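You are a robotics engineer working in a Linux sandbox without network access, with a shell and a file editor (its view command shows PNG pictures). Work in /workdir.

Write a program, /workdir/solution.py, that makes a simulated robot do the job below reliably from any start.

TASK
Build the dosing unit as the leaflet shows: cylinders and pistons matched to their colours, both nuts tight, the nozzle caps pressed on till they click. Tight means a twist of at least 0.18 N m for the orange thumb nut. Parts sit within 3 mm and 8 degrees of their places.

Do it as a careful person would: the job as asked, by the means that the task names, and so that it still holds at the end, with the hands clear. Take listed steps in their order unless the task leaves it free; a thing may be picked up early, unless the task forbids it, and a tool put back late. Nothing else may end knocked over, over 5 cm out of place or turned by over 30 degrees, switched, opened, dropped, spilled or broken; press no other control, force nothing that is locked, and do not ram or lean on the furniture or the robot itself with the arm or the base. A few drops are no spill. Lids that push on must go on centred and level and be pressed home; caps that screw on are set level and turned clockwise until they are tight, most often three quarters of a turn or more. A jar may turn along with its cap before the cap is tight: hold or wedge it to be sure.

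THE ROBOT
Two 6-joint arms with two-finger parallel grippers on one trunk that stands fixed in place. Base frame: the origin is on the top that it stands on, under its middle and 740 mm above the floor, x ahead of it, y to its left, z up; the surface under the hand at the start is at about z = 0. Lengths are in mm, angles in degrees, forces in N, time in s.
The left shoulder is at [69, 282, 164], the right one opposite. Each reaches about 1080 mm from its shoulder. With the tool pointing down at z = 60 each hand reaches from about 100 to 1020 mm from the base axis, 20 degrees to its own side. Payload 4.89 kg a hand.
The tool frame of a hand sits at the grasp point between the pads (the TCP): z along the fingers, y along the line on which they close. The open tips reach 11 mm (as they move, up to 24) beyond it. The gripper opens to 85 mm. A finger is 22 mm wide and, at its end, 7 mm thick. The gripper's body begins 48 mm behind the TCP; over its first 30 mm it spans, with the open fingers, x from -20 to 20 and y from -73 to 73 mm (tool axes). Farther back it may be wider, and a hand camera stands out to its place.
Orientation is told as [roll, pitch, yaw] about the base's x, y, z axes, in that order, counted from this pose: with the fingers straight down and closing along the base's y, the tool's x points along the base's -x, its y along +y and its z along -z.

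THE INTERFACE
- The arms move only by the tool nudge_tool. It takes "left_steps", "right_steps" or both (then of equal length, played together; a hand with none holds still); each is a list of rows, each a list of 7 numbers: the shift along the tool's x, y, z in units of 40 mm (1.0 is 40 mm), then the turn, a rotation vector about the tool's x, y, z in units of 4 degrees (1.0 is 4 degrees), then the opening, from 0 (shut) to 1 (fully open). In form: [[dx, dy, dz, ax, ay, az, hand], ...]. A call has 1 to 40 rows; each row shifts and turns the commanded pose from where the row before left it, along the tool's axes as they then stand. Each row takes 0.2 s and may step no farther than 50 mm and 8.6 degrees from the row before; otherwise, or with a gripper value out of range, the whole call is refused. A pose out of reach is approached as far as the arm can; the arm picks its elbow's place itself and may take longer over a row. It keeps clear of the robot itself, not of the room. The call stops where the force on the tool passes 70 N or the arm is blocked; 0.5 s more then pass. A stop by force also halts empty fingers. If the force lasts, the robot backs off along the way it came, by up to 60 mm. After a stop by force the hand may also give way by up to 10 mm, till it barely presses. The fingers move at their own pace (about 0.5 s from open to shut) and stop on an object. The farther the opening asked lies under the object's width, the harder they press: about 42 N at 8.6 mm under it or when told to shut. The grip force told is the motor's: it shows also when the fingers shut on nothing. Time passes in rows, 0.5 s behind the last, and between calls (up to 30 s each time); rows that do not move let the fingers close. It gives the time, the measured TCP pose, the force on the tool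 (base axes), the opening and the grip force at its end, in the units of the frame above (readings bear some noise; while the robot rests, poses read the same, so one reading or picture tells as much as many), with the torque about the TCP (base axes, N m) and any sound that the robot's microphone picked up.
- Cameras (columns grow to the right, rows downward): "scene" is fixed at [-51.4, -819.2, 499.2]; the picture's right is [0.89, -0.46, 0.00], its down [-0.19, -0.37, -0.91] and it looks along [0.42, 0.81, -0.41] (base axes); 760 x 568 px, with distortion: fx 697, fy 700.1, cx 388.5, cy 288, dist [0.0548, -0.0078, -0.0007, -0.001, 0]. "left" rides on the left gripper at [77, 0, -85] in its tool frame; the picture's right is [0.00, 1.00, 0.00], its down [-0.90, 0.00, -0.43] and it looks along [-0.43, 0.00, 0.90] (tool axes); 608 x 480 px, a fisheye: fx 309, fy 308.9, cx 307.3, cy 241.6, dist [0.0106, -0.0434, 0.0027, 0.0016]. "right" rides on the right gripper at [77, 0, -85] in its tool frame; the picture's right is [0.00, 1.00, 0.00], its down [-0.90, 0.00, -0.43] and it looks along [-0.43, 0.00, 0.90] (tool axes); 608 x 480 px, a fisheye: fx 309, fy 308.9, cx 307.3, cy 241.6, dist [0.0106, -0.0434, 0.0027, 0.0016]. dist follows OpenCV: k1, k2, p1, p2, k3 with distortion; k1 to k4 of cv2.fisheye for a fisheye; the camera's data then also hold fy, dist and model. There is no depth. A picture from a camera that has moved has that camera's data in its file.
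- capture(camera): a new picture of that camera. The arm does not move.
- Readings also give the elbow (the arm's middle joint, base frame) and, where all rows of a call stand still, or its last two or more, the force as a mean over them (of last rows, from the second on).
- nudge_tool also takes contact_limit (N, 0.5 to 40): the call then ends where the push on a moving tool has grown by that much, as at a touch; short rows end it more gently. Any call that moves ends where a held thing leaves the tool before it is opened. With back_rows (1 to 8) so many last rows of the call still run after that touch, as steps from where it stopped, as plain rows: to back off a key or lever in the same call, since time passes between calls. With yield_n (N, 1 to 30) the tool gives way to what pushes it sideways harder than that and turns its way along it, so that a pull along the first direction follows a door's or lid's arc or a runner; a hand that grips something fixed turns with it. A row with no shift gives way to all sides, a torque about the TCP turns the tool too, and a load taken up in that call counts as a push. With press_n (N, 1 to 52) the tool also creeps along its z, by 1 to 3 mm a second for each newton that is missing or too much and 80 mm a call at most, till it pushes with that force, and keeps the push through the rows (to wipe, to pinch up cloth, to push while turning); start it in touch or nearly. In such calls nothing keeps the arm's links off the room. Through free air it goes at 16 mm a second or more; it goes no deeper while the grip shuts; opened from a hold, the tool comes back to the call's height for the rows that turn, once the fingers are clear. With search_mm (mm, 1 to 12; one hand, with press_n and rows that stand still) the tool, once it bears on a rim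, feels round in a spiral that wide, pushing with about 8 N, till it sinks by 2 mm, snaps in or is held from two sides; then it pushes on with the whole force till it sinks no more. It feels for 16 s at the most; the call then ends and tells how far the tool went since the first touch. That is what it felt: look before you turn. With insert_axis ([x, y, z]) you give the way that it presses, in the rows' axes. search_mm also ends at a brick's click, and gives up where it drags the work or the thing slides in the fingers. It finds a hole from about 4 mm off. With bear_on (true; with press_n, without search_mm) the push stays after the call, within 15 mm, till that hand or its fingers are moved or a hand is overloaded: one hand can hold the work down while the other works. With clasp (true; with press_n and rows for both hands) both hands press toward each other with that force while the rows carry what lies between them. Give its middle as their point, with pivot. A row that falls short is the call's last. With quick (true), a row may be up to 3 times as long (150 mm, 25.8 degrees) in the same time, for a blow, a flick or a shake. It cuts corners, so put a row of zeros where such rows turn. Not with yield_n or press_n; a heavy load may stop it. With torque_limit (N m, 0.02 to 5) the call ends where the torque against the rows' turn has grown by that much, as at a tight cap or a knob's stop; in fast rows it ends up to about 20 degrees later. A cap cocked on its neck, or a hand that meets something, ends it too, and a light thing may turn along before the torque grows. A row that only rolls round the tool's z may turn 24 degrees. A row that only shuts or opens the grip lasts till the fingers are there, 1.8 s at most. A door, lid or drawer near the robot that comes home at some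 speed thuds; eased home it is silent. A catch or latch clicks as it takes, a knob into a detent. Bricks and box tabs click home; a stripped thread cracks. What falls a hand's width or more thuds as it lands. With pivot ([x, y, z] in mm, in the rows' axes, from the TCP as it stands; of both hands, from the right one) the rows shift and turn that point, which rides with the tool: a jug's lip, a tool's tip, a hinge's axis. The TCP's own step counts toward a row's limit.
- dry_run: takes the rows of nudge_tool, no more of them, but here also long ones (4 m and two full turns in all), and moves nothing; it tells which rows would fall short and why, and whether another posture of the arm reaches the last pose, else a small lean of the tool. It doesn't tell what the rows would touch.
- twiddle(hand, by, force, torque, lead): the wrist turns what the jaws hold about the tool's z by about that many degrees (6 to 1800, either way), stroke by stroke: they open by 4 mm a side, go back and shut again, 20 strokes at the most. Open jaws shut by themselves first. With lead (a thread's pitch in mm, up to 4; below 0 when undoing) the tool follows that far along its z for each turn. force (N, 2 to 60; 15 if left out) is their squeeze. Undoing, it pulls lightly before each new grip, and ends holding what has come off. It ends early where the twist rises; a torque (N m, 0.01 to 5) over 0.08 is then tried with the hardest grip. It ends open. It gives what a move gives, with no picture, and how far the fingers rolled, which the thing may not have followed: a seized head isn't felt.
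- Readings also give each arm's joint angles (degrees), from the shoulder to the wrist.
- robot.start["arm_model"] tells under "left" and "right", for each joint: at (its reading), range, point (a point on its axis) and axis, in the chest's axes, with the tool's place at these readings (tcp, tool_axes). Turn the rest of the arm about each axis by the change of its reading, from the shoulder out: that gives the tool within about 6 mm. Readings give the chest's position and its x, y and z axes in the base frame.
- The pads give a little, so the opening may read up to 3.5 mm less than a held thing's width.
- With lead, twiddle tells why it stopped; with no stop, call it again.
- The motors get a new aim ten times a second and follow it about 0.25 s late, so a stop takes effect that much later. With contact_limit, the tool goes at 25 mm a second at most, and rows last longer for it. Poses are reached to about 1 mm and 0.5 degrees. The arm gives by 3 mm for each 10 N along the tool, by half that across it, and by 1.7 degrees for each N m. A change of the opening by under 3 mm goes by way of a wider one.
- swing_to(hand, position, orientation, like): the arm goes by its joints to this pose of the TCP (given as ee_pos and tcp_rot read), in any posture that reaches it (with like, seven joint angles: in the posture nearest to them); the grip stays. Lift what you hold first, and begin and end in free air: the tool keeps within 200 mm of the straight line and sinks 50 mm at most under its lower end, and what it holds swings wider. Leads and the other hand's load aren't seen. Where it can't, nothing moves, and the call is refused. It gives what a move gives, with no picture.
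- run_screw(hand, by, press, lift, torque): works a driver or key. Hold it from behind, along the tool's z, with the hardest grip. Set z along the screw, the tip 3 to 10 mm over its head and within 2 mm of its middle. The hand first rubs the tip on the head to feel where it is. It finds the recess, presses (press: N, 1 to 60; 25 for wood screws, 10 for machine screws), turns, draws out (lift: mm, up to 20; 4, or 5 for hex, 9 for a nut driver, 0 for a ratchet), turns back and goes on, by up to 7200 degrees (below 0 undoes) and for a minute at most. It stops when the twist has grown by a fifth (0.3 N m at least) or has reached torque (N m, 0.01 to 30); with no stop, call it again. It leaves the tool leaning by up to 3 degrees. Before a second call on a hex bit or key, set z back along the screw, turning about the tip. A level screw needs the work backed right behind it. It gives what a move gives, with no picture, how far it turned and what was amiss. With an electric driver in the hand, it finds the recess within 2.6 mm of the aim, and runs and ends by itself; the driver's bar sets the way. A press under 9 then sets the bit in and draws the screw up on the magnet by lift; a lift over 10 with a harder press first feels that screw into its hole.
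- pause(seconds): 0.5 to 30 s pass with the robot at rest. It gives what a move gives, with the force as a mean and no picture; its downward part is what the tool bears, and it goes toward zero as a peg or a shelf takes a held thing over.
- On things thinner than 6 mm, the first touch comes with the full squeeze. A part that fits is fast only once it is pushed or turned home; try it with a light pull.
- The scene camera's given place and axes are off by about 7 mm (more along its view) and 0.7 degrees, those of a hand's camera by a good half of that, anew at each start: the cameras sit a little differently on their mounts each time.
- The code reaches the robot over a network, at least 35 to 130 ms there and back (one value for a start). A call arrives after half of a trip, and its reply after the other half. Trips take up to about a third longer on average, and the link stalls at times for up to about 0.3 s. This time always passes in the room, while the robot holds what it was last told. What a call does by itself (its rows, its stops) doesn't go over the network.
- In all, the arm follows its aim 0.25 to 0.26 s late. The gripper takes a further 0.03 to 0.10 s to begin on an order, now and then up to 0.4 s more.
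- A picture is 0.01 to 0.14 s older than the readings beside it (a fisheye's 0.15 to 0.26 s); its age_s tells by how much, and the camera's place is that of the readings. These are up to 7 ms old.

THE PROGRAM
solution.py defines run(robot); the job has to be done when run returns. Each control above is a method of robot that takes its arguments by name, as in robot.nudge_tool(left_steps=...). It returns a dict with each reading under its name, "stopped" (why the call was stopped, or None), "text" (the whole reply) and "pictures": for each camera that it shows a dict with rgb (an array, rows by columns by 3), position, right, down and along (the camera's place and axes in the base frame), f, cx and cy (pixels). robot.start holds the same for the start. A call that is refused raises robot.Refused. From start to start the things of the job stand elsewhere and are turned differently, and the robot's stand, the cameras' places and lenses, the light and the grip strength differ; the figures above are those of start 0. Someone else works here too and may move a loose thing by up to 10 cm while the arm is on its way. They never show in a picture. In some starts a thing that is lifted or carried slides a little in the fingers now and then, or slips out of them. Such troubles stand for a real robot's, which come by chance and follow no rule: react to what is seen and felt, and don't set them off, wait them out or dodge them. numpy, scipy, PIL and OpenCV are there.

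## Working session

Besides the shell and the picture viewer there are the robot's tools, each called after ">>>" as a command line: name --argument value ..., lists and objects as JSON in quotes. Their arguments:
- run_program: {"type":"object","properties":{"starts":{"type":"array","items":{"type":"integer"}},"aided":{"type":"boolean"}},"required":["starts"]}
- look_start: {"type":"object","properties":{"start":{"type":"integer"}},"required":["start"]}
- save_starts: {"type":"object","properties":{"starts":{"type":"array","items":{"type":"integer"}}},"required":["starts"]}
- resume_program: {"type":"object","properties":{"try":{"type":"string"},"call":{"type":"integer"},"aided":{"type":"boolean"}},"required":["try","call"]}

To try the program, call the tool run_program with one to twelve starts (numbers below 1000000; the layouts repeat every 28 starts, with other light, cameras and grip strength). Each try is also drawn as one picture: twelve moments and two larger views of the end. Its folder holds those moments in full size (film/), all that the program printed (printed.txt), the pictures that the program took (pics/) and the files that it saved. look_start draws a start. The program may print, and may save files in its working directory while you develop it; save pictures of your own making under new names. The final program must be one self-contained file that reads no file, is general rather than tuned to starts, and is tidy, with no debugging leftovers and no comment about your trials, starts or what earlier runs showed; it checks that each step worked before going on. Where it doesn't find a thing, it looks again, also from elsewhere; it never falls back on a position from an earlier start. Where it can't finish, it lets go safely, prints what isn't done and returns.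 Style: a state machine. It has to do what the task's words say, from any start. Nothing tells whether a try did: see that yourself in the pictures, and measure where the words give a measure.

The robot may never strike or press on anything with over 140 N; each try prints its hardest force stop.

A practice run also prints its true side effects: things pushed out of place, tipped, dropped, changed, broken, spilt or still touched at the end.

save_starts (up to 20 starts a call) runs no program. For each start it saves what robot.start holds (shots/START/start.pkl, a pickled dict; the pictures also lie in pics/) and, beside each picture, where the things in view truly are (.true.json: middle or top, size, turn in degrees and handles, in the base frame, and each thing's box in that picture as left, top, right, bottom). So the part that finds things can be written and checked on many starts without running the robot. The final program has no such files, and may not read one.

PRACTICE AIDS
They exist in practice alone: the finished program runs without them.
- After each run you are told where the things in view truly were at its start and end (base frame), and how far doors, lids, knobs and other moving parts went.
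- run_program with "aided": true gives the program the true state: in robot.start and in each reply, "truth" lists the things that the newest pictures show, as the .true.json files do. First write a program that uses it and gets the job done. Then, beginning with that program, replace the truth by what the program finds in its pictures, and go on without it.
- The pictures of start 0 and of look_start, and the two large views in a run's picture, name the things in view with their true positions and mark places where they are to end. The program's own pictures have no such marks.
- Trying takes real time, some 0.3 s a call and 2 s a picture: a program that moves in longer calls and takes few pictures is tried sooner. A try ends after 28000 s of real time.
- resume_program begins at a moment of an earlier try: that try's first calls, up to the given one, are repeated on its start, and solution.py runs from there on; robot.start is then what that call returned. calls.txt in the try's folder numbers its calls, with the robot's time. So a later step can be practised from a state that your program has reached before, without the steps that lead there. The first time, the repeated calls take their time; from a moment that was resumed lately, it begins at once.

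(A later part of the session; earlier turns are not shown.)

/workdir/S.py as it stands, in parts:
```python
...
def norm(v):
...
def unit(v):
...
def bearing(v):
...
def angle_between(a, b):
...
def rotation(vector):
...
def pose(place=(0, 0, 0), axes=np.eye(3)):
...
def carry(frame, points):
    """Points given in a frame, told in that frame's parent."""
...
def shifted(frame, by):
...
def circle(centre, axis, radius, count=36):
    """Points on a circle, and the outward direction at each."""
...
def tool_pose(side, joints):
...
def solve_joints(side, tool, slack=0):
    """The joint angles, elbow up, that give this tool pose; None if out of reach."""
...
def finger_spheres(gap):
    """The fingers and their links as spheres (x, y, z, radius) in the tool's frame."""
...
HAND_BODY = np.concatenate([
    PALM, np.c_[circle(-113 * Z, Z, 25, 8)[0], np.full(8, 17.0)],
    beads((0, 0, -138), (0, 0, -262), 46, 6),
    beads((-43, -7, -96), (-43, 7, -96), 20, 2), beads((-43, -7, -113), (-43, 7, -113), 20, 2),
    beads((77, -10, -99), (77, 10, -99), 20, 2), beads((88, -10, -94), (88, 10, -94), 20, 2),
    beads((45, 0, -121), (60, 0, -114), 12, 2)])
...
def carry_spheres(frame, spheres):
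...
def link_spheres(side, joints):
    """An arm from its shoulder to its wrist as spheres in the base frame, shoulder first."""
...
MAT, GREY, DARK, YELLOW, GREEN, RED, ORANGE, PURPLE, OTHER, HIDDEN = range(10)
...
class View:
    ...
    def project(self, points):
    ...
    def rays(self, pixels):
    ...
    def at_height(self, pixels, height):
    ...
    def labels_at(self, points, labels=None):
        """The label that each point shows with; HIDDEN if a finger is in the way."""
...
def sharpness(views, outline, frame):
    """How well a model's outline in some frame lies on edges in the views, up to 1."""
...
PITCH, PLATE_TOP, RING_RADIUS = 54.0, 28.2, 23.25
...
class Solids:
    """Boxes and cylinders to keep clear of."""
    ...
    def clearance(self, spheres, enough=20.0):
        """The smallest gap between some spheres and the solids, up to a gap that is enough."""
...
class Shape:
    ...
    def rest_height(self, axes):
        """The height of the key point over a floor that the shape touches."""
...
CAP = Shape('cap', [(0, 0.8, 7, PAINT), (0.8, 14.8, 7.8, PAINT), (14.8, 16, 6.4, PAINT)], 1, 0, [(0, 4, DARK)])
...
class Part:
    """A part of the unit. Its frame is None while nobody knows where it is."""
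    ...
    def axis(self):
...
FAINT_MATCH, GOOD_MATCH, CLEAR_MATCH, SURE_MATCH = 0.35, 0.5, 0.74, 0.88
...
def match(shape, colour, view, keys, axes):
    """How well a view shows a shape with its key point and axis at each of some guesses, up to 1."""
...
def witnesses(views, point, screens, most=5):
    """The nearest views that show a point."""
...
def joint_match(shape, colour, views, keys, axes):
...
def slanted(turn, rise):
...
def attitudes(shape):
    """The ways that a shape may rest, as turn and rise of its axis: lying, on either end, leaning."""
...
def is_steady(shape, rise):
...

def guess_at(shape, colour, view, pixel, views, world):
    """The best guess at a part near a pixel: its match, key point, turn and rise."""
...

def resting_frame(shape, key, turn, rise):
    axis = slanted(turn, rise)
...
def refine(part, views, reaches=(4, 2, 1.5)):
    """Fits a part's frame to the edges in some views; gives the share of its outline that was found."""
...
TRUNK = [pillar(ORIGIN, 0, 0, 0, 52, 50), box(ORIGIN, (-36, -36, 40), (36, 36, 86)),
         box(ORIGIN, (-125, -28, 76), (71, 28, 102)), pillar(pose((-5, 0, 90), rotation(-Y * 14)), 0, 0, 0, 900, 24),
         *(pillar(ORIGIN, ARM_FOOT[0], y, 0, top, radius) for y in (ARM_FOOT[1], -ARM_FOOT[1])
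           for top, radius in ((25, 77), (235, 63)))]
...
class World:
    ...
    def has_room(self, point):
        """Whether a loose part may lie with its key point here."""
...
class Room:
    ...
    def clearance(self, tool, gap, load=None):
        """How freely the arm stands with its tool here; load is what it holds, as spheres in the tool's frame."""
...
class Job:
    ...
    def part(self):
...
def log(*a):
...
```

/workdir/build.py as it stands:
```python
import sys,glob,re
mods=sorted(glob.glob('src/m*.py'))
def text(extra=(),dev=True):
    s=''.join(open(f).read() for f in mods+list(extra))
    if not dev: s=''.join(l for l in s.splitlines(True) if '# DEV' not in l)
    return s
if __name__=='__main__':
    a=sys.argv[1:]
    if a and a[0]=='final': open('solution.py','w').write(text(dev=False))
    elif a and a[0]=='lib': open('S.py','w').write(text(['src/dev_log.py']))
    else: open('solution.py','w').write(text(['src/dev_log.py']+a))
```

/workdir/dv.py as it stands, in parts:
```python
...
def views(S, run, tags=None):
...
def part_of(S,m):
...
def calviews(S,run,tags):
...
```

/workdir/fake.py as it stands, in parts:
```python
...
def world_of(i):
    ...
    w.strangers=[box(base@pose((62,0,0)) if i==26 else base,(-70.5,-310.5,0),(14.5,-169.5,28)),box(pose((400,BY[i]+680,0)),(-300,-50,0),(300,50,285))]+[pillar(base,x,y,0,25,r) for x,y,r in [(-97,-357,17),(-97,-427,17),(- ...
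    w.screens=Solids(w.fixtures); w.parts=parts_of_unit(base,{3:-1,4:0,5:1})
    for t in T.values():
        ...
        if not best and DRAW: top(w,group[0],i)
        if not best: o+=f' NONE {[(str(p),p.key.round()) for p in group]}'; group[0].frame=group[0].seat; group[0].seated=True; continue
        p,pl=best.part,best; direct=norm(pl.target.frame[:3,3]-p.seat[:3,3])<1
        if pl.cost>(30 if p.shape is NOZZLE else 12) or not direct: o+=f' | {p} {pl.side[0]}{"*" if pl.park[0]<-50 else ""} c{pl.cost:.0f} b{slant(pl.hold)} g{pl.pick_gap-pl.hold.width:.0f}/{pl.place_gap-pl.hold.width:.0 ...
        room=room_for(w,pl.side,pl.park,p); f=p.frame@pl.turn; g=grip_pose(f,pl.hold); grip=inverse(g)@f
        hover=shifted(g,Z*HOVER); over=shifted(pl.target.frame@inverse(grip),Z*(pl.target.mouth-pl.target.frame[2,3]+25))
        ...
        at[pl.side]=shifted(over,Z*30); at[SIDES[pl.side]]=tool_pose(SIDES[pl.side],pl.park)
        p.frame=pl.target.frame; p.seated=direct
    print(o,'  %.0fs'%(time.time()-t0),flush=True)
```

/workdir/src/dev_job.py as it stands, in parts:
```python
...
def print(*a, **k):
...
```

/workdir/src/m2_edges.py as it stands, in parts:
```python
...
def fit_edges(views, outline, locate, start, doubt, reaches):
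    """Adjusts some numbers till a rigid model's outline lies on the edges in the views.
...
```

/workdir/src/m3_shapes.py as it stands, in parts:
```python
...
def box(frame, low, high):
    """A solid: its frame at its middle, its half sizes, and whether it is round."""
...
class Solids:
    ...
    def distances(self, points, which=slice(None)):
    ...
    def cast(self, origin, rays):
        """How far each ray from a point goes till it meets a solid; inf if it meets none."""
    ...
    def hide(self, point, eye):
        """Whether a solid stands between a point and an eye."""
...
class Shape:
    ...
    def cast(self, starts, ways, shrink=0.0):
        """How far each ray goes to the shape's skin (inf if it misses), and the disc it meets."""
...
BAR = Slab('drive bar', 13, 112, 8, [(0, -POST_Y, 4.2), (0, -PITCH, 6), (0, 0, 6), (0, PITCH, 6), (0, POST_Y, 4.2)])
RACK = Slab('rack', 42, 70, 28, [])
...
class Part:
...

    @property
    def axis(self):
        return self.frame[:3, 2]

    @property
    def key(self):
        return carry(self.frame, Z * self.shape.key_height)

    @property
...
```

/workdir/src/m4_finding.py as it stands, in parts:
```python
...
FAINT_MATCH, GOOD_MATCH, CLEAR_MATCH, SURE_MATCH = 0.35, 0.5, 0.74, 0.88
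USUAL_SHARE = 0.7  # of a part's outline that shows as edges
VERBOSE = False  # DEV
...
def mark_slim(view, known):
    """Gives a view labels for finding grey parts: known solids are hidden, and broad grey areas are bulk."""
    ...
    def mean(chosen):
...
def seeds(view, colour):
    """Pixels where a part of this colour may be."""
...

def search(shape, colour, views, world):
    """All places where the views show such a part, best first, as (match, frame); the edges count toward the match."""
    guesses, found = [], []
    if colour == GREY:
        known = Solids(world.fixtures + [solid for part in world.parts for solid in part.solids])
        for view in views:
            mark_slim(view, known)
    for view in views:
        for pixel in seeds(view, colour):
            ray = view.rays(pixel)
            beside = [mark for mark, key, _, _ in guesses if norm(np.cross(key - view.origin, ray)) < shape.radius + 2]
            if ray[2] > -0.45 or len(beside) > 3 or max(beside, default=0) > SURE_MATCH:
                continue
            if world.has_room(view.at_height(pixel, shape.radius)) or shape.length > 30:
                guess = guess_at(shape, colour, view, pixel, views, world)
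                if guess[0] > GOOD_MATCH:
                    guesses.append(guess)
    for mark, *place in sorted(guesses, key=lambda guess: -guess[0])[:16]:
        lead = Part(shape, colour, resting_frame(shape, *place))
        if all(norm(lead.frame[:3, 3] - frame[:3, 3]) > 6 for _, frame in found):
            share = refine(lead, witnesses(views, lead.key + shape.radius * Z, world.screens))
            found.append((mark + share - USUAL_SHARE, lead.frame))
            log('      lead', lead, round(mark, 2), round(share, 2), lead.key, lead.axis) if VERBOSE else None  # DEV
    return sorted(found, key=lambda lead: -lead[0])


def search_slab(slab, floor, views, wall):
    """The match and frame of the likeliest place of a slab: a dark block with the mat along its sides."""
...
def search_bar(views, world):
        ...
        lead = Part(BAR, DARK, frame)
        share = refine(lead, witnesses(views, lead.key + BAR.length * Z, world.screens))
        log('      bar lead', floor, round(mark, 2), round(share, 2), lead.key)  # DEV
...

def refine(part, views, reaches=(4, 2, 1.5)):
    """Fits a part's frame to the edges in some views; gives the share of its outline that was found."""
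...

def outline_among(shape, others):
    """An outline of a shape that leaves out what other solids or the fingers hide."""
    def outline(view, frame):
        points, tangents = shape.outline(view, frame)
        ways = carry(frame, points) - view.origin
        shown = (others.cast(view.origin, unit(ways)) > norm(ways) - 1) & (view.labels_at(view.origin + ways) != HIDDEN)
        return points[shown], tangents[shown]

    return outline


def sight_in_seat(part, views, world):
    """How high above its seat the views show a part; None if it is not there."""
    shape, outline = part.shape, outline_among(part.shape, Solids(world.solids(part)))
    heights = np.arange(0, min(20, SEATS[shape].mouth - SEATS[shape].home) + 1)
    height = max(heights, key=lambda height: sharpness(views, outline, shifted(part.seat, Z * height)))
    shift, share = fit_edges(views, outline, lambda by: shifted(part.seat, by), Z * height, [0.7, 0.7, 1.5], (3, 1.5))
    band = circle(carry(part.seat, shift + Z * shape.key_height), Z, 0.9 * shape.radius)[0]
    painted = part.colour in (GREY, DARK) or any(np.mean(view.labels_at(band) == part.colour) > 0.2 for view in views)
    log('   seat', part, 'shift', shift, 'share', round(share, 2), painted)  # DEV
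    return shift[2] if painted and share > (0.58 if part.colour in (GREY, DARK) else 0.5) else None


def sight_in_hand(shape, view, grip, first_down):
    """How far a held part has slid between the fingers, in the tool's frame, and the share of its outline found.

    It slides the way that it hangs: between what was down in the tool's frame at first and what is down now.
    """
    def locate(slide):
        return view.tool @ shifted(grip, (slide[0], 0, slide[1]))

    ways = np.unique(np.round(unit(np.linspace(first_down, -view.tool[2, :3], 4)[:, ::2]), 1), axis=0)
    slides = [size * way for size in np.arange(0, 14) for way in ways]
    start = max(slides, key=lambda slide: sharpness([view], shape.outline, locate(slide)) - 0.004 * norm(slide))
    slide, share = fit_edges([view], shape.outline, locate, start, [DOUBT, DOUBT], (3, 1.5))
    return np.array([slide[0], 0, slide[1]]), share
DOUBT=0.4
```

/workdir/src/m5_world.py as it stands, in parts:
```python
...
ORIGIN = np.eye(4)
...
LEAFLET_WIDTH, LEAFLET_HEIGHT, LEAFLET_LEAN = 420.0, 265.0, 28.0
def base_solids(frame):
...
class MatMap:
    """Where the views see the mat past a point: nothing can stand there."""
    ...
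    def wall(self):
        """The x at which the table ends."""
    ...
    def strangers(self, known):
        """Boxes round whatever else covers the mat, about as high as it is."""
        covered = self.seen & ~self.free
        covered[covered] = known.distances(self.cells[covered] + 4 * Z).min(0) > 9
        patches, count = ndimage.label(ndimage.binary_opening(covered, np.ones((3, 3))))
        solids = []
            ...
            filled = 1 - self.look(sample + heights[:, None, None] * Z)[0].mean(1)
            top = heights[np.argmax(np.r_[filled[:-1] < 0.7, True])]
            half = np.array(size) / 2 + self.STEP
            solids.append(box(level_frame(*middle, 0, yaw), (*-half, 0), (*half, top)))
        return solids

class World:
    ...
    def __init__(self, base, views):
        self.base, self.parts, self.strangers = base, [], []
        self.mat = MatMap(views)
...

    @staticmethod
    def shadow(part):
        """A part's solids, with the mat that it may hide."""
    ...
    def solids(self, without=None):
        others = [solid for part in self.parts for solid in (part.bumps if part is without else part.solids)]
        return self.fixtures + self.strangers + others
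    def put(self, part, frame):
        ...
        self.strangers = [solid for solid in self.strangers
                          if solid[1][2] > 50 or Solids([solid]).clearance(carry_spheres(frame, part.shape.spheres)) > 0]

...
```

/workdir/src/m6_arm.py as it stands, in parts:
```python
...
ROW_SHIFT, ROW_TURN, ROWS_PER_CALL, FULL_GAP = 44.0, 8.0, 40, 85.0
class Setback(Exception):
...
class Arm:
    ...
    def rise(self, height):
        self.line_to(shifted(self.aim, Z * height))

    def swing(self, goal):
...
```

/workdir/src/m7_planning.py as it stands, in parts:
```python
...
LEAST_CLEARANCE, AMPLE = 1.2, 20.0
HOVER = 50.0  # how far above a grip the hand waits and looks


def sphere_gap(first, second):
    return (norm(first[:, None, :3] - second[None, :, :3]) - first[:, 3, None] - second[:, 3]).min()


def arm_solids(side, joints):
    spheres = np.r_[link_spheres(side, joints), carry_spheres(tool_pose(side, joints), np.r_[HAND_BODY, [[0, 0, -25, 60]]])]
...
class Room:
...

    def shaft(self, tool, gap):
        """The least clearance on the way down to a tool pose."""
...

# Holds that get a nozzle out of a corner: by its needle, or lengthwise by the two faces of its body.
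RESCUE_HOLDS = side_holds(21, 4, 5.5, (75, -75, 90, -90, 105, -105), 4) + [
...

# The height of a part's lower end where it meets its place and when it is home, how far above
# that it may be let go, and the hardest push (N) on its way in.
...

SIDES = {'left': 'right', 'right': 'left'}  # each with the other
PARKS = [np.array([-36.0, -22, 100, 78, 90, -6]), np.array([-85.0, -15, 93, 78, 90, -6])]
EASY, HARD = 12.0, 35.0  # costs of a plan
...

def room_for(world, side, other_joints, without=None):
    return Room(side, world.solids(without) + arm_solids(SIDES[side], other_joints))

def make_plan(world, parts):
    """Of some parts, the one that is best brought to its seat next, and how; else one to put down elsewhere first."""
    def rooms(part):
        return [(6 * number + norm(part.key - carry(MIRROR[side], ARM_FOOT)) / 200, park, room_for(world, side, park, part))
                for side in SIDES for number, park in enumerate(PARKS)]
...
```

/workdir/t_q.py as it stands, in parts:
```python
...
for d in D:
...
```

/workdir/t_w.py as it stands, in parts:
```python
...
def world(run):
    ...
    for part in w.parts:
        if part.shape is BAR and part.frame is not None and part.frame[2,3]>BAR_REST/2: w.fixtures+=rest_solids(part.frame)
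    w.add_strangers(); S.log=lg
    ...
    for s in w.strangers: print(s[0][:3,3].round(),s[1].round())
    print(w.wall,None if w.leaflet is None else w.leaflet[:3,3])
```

View /workdir/v/p.png

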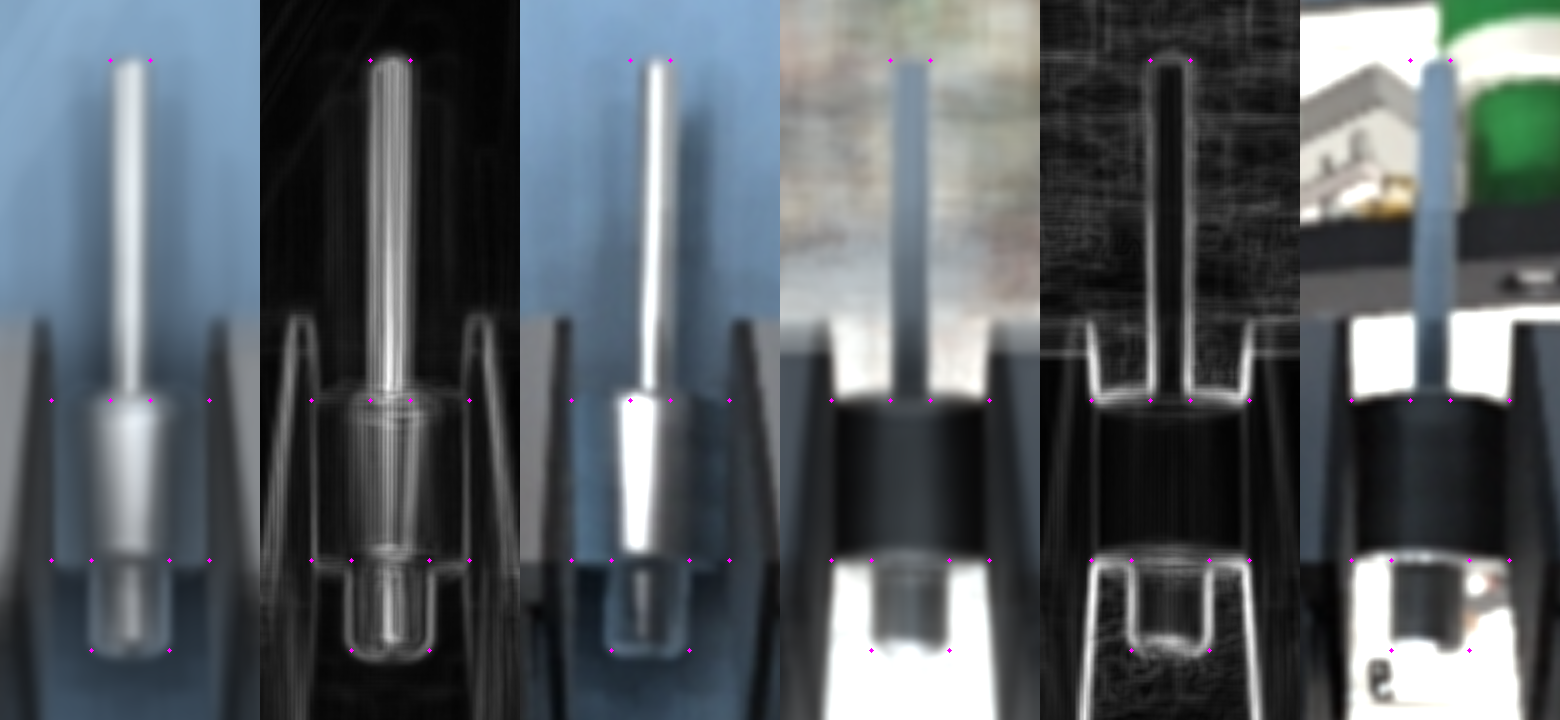

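```bash
cd /workdir && python3 - <<'E'
p='src/m4_finding.py'; s=open(p).read()
a=s.index('def guess_at'); b=s.index('def resting_frame')
s=s[:a]+'''def guesses_at(shape, colour, view, pixel, views, world):
    """A few guesses at a part near a pixel, each resting in another way, as (match, frame)."""
    ways = np.repeat(attitudes(shape), 3, axis=0)
    axes = slanted(*ways.T)
    heights = shape.rest_height(axes) + world.floor_at(view.at_height(pixel, PLATE_TOP + shape.radius))
    keys = view.at_height(pixel, heights[:, None])
    keys += unit((keys - view.origin) * [1, 1, 0]) * np.resize([0, 0.35, 0.8], len(keys))[:, None] * shape.radius
    bias = np.where(ways[:, 1] == 90, 0.08, np.where(is_steady(shape, ways[:, 1]), 0, -0.1))
    marks = match(shape, colour, view, keys, axes) + bias
    leaders = []
    for index in np.argsort(-marks):
        key, (turn, rise) = keys[index], ways[index]
        if marks[index] < 0.15 or len(leaders) == 4:
            break
        if all(axes[index] @ axes[other] < 0.85 or ways[other, 1] != rise == shape.lying for other in leaders) and world.has_room(key):
            if is_steady(shape, rise) or world.props.clearance(carry_spheres(resting_frame(shape, key, turn, rise), shape.spheres)) < 5:
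                leaders.append(index)
    random, found = np.random.default_rng(0), []
    for index in leaders:
        key, (turn, rise) = keys[index], ways[index]
        shown = witnesses(views, key + shape.radius * Z, world.screens)
        if not shown or joint_match(shape, colour, shown, key[None], axes[index, None])[0] < 0.05:
            continue
        floor = key[2] - shape.rest_height(axes[index])
        for spread in (3, 2.5, 1.8, 1.2, 0.7):
            noise = spread * random.normal(size=(60, 4))
            noise[0] = 0
            turns, rises = turn + 3 * noise[:, 2], rise + 3 * noise[:, 3] * ~is_steady(shape, rise)
            trials = np.c_[key[:2] + noise[:, :2], floor + shape.rest_height(slanted(turns, rises))]
            trial_marks = joint_match(shape, colour, shown, trials, slanted(turns, rises)) + bias[index]
            pick = trial_marks.argmax()
            key, turn, rise = trials[pick], turns[pick], rises[pick]
            if spread < 2 and trial_marks[pick] < max([GOOD_MATCH] + [mark for mark, _ in found]) - 0.2:
                break
        else:
            found.append((trial_marks[pick], resting_frame(shape, key, turn, rise)))
    return found


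'''+s[b:]
open(p,'w').write(s)
E
cat > t_c3.py <<'E'
import S,sys,pickle,glob,os,time
from S import *
import dv,t_w
from util import *
# caps at hover: all attitudes
ims=[]
for run in sys.argv[1:]:
    V=dv.calviews(S,run,('approach',)); done=set()
    for v in V:
        m=v.meta
        if m['tag']!='approach' or m['name']!='cap': continue
        p=dv.part_of(S,m); t=min((t for t in m['truth'] if 'cap' in t['name']),key=lambda t:norm(t['centre']-p.key))
        class W: 
            floor_at=staticmethod(lambda p:0.); has_room=staticmethod(lambda p:True); screens=props=Solids(TRUNK)
        o=[]
        for mark,f in guesses_at(CAP,PURPLE,v,v.project(p.key),[v],W):
            q=Part(CAP,PURPLE,f); sh=refine(q,[v]); o.append(f'{q.axis[2]:.0f}: {mark:.2f}/{sh:.2f}/{sharpness([v],CAP.outline,q.frame):.2f}')
        print(run[-4:],m['call'],'prior',p.axis[2].round(),'true tilt',t['tilt'],t['centre'],'|',' | '.join(o))
        u=v.project(p.key).astype(int); ims.append(label(up(np.clip(v.image[u[1]-32:u[1]+32,u[0]-32:u[0]+32]*1.3,0,255).astype(np.uint8),3).copy(),f'{run[-2:]} {m["call"]} t{t["tilt"]}',s=.45))
ims+=[ims[0]*0]*(-len(ims)%7); save('v/p.png',np.vstack([np.hstack(ims[i:i+7]) for i in range(0,len(ims),7)]))
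E
python3 build.py lib; python3 t_c3.py $(ls runs | grep 015_)
```

```text
2801 266 prior 1.0 true tilt 0 [218.0, -208.0, 8.0] | 1: 1.08/0.73/0.83 | 0: 0.94/0.53/0.61 | 0: 0.90/0.49/0.59 | -1: 0.90/0.50/0.67
2801 280 prior 1.0 true tilt 0 [132.0, -193.0, 8.0] | 1: 1.08/0.73/0.80 | 0: 0.93/0.60/0.65 | -1: 0.90/0.55/0.67
2801 294 prior 1.0 true tilt 0 [306.0, -204.0, 8.0] | 1: 1.08/0.77/0.74 | 0: 0.97/0.54/0.67 | -1: 0.91/0.55/0.67 | 0: 0.92/0.58/0.63
2804 253 prior 1.0 true tilt 0 [213.0, -200.0, 8.0] | 1: 1.08/0.70/0.81 | 0: 0.94/0.45/0.60 | -1: 0.90/0.57/0.68
2804 267 prior 1.0 true tilt 0 [270.0, -238.0, 8.0] | 1: 1.08/0.77/0.79 | 0: 0.94/0.50/0.55 | -1: 0.90/0.54/0.68 | 0: 0.90/0.47/0.54
2804 281 prior 1.0 true tilt 0 [264.0, -44.0, 8.0] | 1: 1.08/0.71/0.73 | 0: 0.97/0.38/0.58 | 0: 0.92/0.52/0.61 | -1: 0.91/0.49/0.69
2806 286 prior 1.0 true tilt 0 [195.0, -47.0, 8.0] | 1: 1.08/0.78/0.81 | 0: 0.95/0.41/0.63 | -1: 0.91/0.63/0.71
2806 302 prior 1.0 true tilt 0 [201.0, -103.0, 8.0] | 1: 1.08/0.76/0.76 | 0: 0.96/0.51/0.66 | -1: 0.91/0.62/0.70
2806 318 prior 0.0 true tilt 0 [479.0, -323.0, 8.0] | 1: 1.08/0.71/0.64 | 0: 0.94/0.57/0.64 | 0: 0.92/0.54/0.70 | 0: 0.93/0.51/0.65
2806 392 prior 0.0 true tilt 0 [478.0, -323.0, 8.0] | 1: 1.08/0.81/0.76 | 0: 1.00/0.61/0.71 | -1: 0.90/0.52/0.67
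2806 466 prior 0.0 true tilt 0 [478.0, -323.0, 8.0] | 1: 1.08/0.72/0.75 | 0: 1.00/0.71/0.75 | -1: 0.90/0.62/0.73
2806 545 prior 0.0 true tilt 0 [476.0, -321.0, 8.0] | 1: 1.08/0.80/0.78 | 0: 1.00/0.63/0.70
2806 623 prior 0.0 true tilt 0 [475.0, -320.0, 8.0] | 1: 1.08/0.67/0.56
2806 700 prior 0.0 true tilt 0 [475.0, -319.0, 8.0] | 1: 1.08/0.70/0.75 | 0: 1.00/0.58/0.69 | 0: 0.90/0.61/0.69
2806 782 prior 0.0 true tilt 0 [475.0, -318.0, 8.0] | 1: 1.08/0.58/0.65 | 0: 0.91/0.53/0.69 | 0: 0.93/0.54/0.69
2806 784 prior 1.0 true tilt 0 [475.0, -318.0, 8.0] | 1: 1.08/0.71/0.83 | 0: 0.95/0.55/0.69 | -1: 0.91/0.64/0.70 | 0: 0.94/0.51/0.63
2808 316 prior 1.0 true tilt 0 [392.0, -210.0, 8.0] | 1: 1.08/0.69/0.73 | 0: 0.97/0.44/0.66 | -1: 0.91/0.54/0.72 | 0: 0.94/0.46/0.61
2808 334 prior 1.0 true tilt 0 [412.0, 94.0, 8.0] | 1: 1.08/0.60/0.75 | 0: 0.97/0.53/0.65 | -1: 0.91/0.52/0.69 | 0: 0.94/0.46/0.61
2808 352 prior 1.0 true tilt 0 [228.0, -84.0, 8.0] | 1: 1.06/0.62/0.68 | 0: 0.97/0.56/0.64 | -1: 0.88/0.56/0.68 | 0: 0.91/0.65/0.63
2811 348 prior 1.0 true tilt 0 [70.0, -94.0, 8.0] | 1: 1.08/0.67/0.73 | 0: 0.97/0.47/0.68 | -1: 0.91/0.62/0.70 | 0: 0.90/0.47/0.62
2811 366 prior 1.0 true tilt 0 [194.0, -301.0, 8.0] | 1: 1.08/0.72/0.71 | 0: 1.00/0.65/0.73 | 0: 0.92/0.56/0.71
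2811 380 prior 1.0 true tilt 0 [397.0, -120.0, 8.0] | 1: 1.08/0.65/0.82 | 0: 0.95/0.57/0.64 | -1: 0.90/0.45/0.60 | 0: 0.90/0.47/0.56
```

View /workdir/v/p.png

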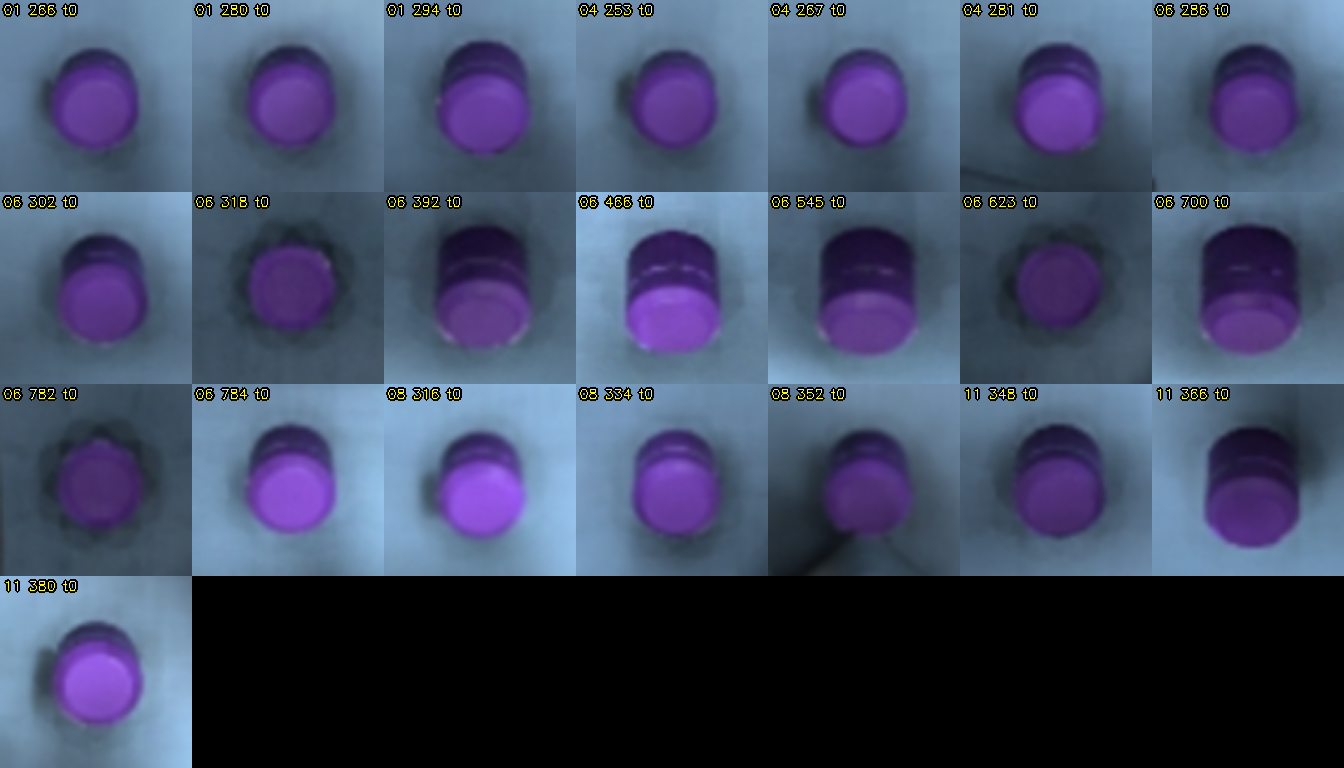

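```bash
cd /workdir && cp -r src old/src_015 && python3 - <<'E'
def edit(p,*pairs):
    s=open(p).read()
    for a,b in pairs:
        if isinstance(a,tuple):
            i=s.index(a[0]); j=s.index(a[1],i) if a[1] else len(s); s=s[:i]+b+s[j:]
        else:
            assert s.count(a)==1,(p,a,s.count(a)); s=s.replace(a,b)
    open(p,'w').write(s)
import pickle,inspect
open('ed.py','w').write('''def edit(p,*pairs):
    p='src/'+p; s=open(p).read()
    for a,b in pairs:
        if isinstance(a,tuple):
            i=s.index(a[0]); j=s.index(a[1],i) if a[1] else len(s); s=s[:i]+b+s[j:]
        else:
            assert s.count(a)==1,(p,a,s.count(a)); s=s.replace(a,b)
    open(p,'w').write(s)
''')
E
python3 - <<'E'
from ed import edit
edit('m4_finding.py',
('''def guesses_at(''','''def odds(shape, rise):
    """What is added to the match for the way that a shape rests: upright is likely, leaning is not."""
    return np.where(rise == 90, 0.08, np.where(is_steady(shape, rise), 0, -0.1))


def guesses_at('''),
("    bias = np.where(ways[:, 1] == 90, 0.08, np.where(is_steady(shape, ways[:, 1]), 0, -0.1))\n","    bias = odds(shape, ways[:, 1])\n"),
(('def search(shape','def search_slab'),'''def search(shape, colour, views, world):
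    """All places where the views show such a part, best first, as (match, frame); the edges count toward the match."""
    guesses, found = [], []
    if colour == GREY:
        for view in views:
            mark_slim(view, world.known())
    for view in views:
        for pixel in seeds(view, colour):
            ray = view.rays(pixel)
            beside = [mark for mark, lead in guesses if norm(np.cross(lead.key - view.origin, ray)) < shape.radius + 2]
            if ray[2] > -0.45 or len(beside) > 7 or max(beside, default=0) > SURE_MATCH:
                continue
            if world.has_room(view.at_height(pixel, shape.radius)) or shape.length > 30:
                guesses += [(mark, Part(shape, colour, frame)) for mark, frame in guesses_at(shape, colour, view, pixel, views, world)
                            if mark > GOOD_MATCH]
    for mark, lead in sorted(guesses, key=lambda guess: -guess[0]):
        if len(found) < 20 and all(norm(lead.frame[:3, 3] - frame[:3, 3]) > 6 for _, frame in found):
            share = refine(lead, witnesses(views, lead.summit, world.screens), world.screens)
            found.append((mark + share - USUAL_SHARE, lead.frame))
            log('      lead', lead, round(mark, 2), round(share, 2), lead.key, lead.axis) if VERBOSE else None  # DEV
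    return sorted(found, key=lambda lead: -lead[0])


'''),
("refine(lead, witnesses(views, lead.key + BAR.length * Z, world.screens))","refine(lead, witnesses(views, lead.summit, world.screens), world.screens)"),
(('def refine(',None),'''def outline_among(shape, others):
    """An outline of a shape that leaves out what other solids or the fingers hide."""
    def outline(view, frame):
        points, tangents = shape.outline(view, frame)
        ways = carry(frame, points) - view.origin
        shown = (others.cast(view.origin, unit(ways)) > norm(ways) - 1) & (view.labels_at(view.origin + ways) != HIDDEN)
        return points[shown], tangents[shown]

    return outline


def refine(part, views, others, reaches=(4, 2, 1.5)):
    """Fits a part's frame to the edges in some views; gives the share of its outline that was found."""
    shape, key, turn, rise = part.shape, part.key, bearing(part.axis), part.rise
    if isinstance(shape, Slab):
        old, doubt = part.frame, [5, 5, 2, 3, 1, 0.3]

        def locate(numbers):
            return old @ pose(numbers[:3], rotation(numbers[[4, 5, 3]]))
    else:
        floor = key[2] - shape.rest_height(part.axis)
        doubt = [5, 5, 10, 0.001 if is_steady(shape, rise) else 8]

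        def locate(numbers):
            way = turn + numbers[2], rise + numbers[3] * ~is_steady(shape, rise)
            return resting_frame(shape, np.r_[key[:2] + numbers[:2], floor + shape.rest_height(slanted(*way))], *way)

    numbers, share = fit_edges(views, outline_among(shape, others), locate, np.zeros(len(doubt)), doubt, reaches)
    part.frame = locate(numbers)
    return share


def recheck(part, views, world):
    """Corrects a loose part's frame by close views; tells whether the part is there."""
    shape, colour, others = part.shape, part.colour, world.known(part)
    if shape is BAR:
        return refine(part, views, others, (8, 4, 2, 1.5)) > 0.4
    if colour == GREY:
        for view in views:
            mark_slim(view, others)

    def rate(lead):
        share = refine(lead, views, others, (6, 3, 1.5))
        mark = joint_match(shape, colour, views, lead.key[None], lead.axis[None])[0] + odds(shape, lead.rise)
        log('recheck' if lead is part else '   other', lead, round(mark, 2), round(share, 2), lead.key, lead.axis) if lead is part or mark + share > best + 0.7 else None  # DEV
        return mark + share - USUAL_SHARE

    best = rate(part)
    if best < SURE_MATCH or shape.length < 30:
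        for _, frame in guesses_at(shape, colour, views[0], views[0].project(part.key), views, world):
            rival = Part(shape, colour, frame)
            mark = rate(rival)
            if mark > max(best + 0.02, CLEAR_MATCH):
                best, part.frame = mark, rival.frame
    return best > FAINT_MATCH


def sight_height(shape, frame, heights, views, others):
    """Which shift, up or down by one of some heights, fits a shape's frame to some views; and the share of its outline found."""
    outline = outline_among(shape, others)
    height = max(heights, key=lambda height: sharpness(views, outline, shifted(frame, Z * height)))
    return fit_edges(views, outline, lambda by: shifted(frame, by), Z * height, [0.4, 0.4, 1.5], (3, 1.5))


def sight_in_seat(part, views, world):
    """How high above its seat the views show a part; None if it is not there."""
    shape = part.shape
    heights = np.arange(0, min(20, SEATS[shape].mouth - SEATS[shape].home) + 1)
    shift, share = sight_height(shape, part.seat, heights, views, world.known(part))
    band = circle(carry(part.seat, shift + Z * shape.key_height), Z, 0.9 * shape.radius)[0]
    painted = part.colour in (GREY, DARK) or any(np.mean(view.labels_at(band) == part.colour) > 0.2 for view in views)
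    log('   seat', part, 'shift', shift, 'share', round(share, 2), painted)  # DEV
    return shift[2] if painted and share > (0.58 if part.colour in (GREY, DARK) else 0.5) else None
'''))
edit('m3_shapes.py',
('''    @property
    def key(self):''','''    @property
    def rise(self):
        return round(90 - angle_between(self.axis, Z), 1)

    @property
    def key(self):'''),
('''    @property
    def solids(self):
        return []''','''    @property
    def summit(self):
        """A point just over the part's key point."""
        return self.key + Z * min(self.shape.radius, self.shape.length)

    @property
    def solids(self):
        return []'''))
edit('m5_world.py',
('''        covered[covered] = known.distances(self.cells[covered] + 4 * Z).min(0) > 9
''','''        cells, in_sight = self.cells[covered], False
        for view in self.views:
            ways = cells - view.origin
            good = (view.labels_at(cells) != HIDDEN) & (unit(ways)[:, 2] < -0.5)
            in_sight = in_sight | (good & (known.cast(view.origin, unit(ways)) > norm(ways)))
        covered[covered] = in_sight & (known.distances(cells + 4 * Z).min(0) > 9)
'''),
("            top = heights[np.argmax(np.r_[filled[:-1] < 0.7, True])]\n            half = np.array(size) / 2 + self.STEP\n",
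 "            half = np.array(size) / 2 + self.STEP\n            top = min(heights[np.argmax(np.r_[filled[:-1] < 0.7, True])], 5 * half.min())\n"),
(('        self.base, self.parts, self.strangers = base','    @staticmethod'),'''        self.base, self.parts, self.fixtures, self.strangers = base, [], list(TRUNK), []
        self.mat = MatMap(views)
        self.wall = self.mat.wall()
        self.screens = self.props = None  # the fixtures; and those of them that a part may lean on
        self.fix(base_solids(base) + [box(ORIGIN, (self.wall, -2000, 0), (2000, 2000, 2000))])
        leaflet = self.mat.leaflet(base)
        if leaflet is not None:
            half, slope = LEAFLET_WIDTH / 2 + 5, LEAFLET_HEIGHT / np.cos(np.radians(LEAFLET_LEAN))
            self.fix([box(leaflet @ pose(-X, rotation(Y * LEAFLET_LEAN)), (0, -half, 0), (90, half, slope + 8)),
                      box(leaflet, (15, -half, 0), (260, half, 12))])
        mark, frame = search_slab(RACK, 0, views, self.wall)
        if mark > GOOD_MATCH:
            rack = Part(RACK, DARK, frame)
            refine(rack, witnesses(views, rack.summit, self.screens), self.screens)
            self.fix(rack.solids)

    def fix(self, solids):
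        """Notes solids that stay where they are."""
        self.fixtures += solids
        self.screens, self.props = Solids(self.fixtures), Solids(self.fixtures[len(TRUNK):])

    def known(self, without=None):
        return Solids(self.fixtures + [solid for part in self.loose if part is not without for solid in part.solids])

    @property
    def loose(self):
        return [part for part in self.parts if not part.seated]

    def add_strangers(self):
        self.strangers = self.mat.strangers(Solids(self.fixtures + [solid for part in self.loose for solid in self.shadow(part)]))

'''),
("        others = [solid for part in self.parts for solid in (part.bumps","        others = [solid for part in self.loose for solid in (part.bumps"),
("if solid[1][2] > 50 or Solids","if solid[1][:2].max() > 50 or Solids"))
edit('m6_arm.py',
('''        self.line_to(shifted(self.aim, Z * height))
''','''        """Goes straight up by this much, or as far as the arm can."""
        start = self.aim
        poses = paced(lambda share: shifted(start, Z * share * height))
        stopped = self.play(poses + poses[-1:])
        if stopped:
            raise Setback(f'the {self.side} arm was stopped on its way up: {stopped}')
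'''))
edit('m7_planning.py',
(('def arm_solids','    def shaft'),'''def arm_spheres(side, joints):
    return np.r_[link_spheres(side, joints), carry_spheres(tool_pose(side, joints), OPEN_HAND)]


class Room:
    """All that one arm has to keep clear of, with the other arm at some joint angles."""

    def __init__(self, side, solids, other_joints):
        self.side, self.solids, self.other = side, Solids(solids), arm_spheres(SIDES[side], other_joints)

    def clearance(self, tool, gap, load=None):
        """How freely the arm stands with its tool here; load is what it holds, as spheres in the tool's frame."""
        joints = solve_joints(self.side, tool)
        if joints is None:
            return -np.inf
        fingers, body = carry_spheres(tool, finger_spheres(round(gap))), carry_spheres(tool, HAND_BODY)
        links = link_spheres(self.side, joints)
        heights = [(spheres[:, 2] - spheres[:, 3]).min() for spheres in (fingers, body, links)]
        least = min(AMPLE, 8 * (heights[0] - 0.7), heights[1] - 10, heights[2] - 15)
        for spheres, reserve in ((fingers, 0), (body, 3), (links[6:], 8)):
            if least > 0:
                least = min(least, self.solids.clearance(spheres, AMPLE + reserve) - reserve)
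        if load is not None:
            load = carry_spheres(tool, load)
            least = min(least, self.solids.clearance(load), (load[:, 2] - load[:, 3]).min(), sphere_gap(load, links[:14]))
        return min(least, 3 * self.leeway(tool, links)) if least > 0 or load is not None else least

    def leeway(self, tool, links):
        """How far the arm is from where the robot would stop it to keep clear of itself."""
        hand = carry_spheres(tool, OPEN_HAND)
        return min(TRUNK_SOLIDS.clearance(hand), sphere_gap(hand, links[:14]) - 13, sphere_gap(hand, links[14:19]) - 25,
                   sphere_gap(links[22:], links[:10]) - 18, sphere_gap(np.r_[hand, links[6:]], self.other) - 26)

'''),
("HOVER = 50.0  # how far above a grip the hand waits and looks\n","""HOVER = 50.0  # how far above a grip the hand waits and looks
SIDES = {'left': 'right', 'right': 'left'}  # each with the other
OPEN_HAND = np.r_[finger_spheres(FULL_GAP)[::5] + [0, 0, 0, 13], HAND_BODY]  # the hand as the robot itself reckons it
TRUNK_SOLIDS = Solids(TRUNK)
"""),
("SIDES = {'left': 'right', 'right': 'left'}  # each with the other\nPARKS","PARKS"),
(('def room_for','def make_plan'),''),
("room_for(world, side, park, part))","Room(side, world.solids(part), park))"),
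(("# Holds that get a nozzle","# The height of a part's lower"),'''# Holds that get a nozzle out of a corner: by its needle, by an end of its body, by its stub, or lengthwise.
RESCUE_HOLDS = (side_holds(21, 4, 5.5, (75, -75, 90, -90, 105, -105), 4) + side_holds(52, 16, 6.3, (90, -90), 2)
                + side_holds(32, 16, 6.3, (90, -90), 2) + side_holds(63, 7.8, 6.3, (90, -90), 6)
                + [Hold(np.transpose([-Y * sign, Z * sign, -X]), Z * 42, 16, -4.6, aside, 10)
                   for sign in (1, -1) for aside in (0, 5, -5)])

'''))
E
sed -i 's/room_for(w,pl.side,pl.park,p)/Room(pl.side,w.solids(p),pl.park)/; s/    w.screens=Solids(w.fixtures); w.parts/    w.fix([]); w.parts/; s/p.frame=pl.target.frame; p.seated=direct/p.frame=pl.target.frame; p.seated=direct; w.fix(p.solids*int(direct))/; s/group\[0\].seated=True; continue/group[0].seated=True; w.fix(group[0].solids); continue/' fake.py
sed -i "s/w.fixtures+=rest_solids(part.frame)/w.fix(rest_solids(part.frame))/; s/,None if w.leaflet is None else w.leaflet\[:3,3\]//" t_w.py
python3 build.py lib; cat > t_q6.py <<'E'
from t_q import *
import t_r
okl=[];bad=[]
for d in D:
    room=Room('right',TRUNK,d['park']); n=d['row']-1 if d['row'] else len(d['J'])
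    f=lambda j:room.leeway(tool_pose('right',j),link_spheres('right',j))
    if n: okl.append(min(f(j) for j in d['J'][max(0,n-10):n]))
    if d['row']: bad.append((round(f(d['J'][n])),d['J'][n].round().tolist(),d['why'][-9:]))
print('fails',sorted(bad)[::-1][:12]); print('ok pct',np.percentile(okl,[1,5,10,25,50]))
for run,ns,park in (('015_start2813',(148,159),0),('015_start2812',(243,393,455,459),1)):
    for n,st,side,T in t_r.poses('runs/'+run):
        if n in ns: print(n,Room(side,TRUNK,PARKS[park]).leeway(T,link_spheres(side,solve_joints(side,T))))
E
python3 t_q6.py
```

```text
fails [(20, [83.0, 7.0, 106.0, 89.0, 124.0, 129.0], "ot's body"), (20, [71.0, 8.0, 123.0, 152.0, 147.0, -114.0], "ot's body"), (20, [62.0, 18.0, 121.0, 169.0, 149.0, 56.0], "ot's body"), (20, [-14.0, -31.0, 137.0, 122.0, 149.0, 72.0], "ot's body"), (18, [-70.0, -54.0, 136.0, 82.0, 91.0, -109.0], "ot's body"), (13, [-95.0, -11.0, 154.0, 106.0, 137.0, 135.0], "ot's body"), (8, [81.0, 2.0, 118.0, 101.0, 128.0, 119.0], "ot's body"), (3, [75.0, 17.0, 132.0, 184.0, 138.0, -134.0], "ot's body"), (2, [92.0, -10.0, 139.0, 160.0, 134.0, 50.0], "ot's body"), (2, [35.0, -35.0, 153.0, 96.0, 142.0, -63.0], "ot's body"), (1, [130.0, -22.0, 156.0, 108.0, 132.0, 126.0], "ot's body"), (1, [35.0, -53.0, 159.0, 115.0, 92.0, -166.0], "ot's body")]
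ok pct [-25.63 -17.   -13.05  -5.81   5.15]
148 -30.74294666416094
159 -28.007567744738438
243 -8.768350508373814
393 -2.0929227756827515
455 -8.434524013930996
459 -24.995344393880274
```

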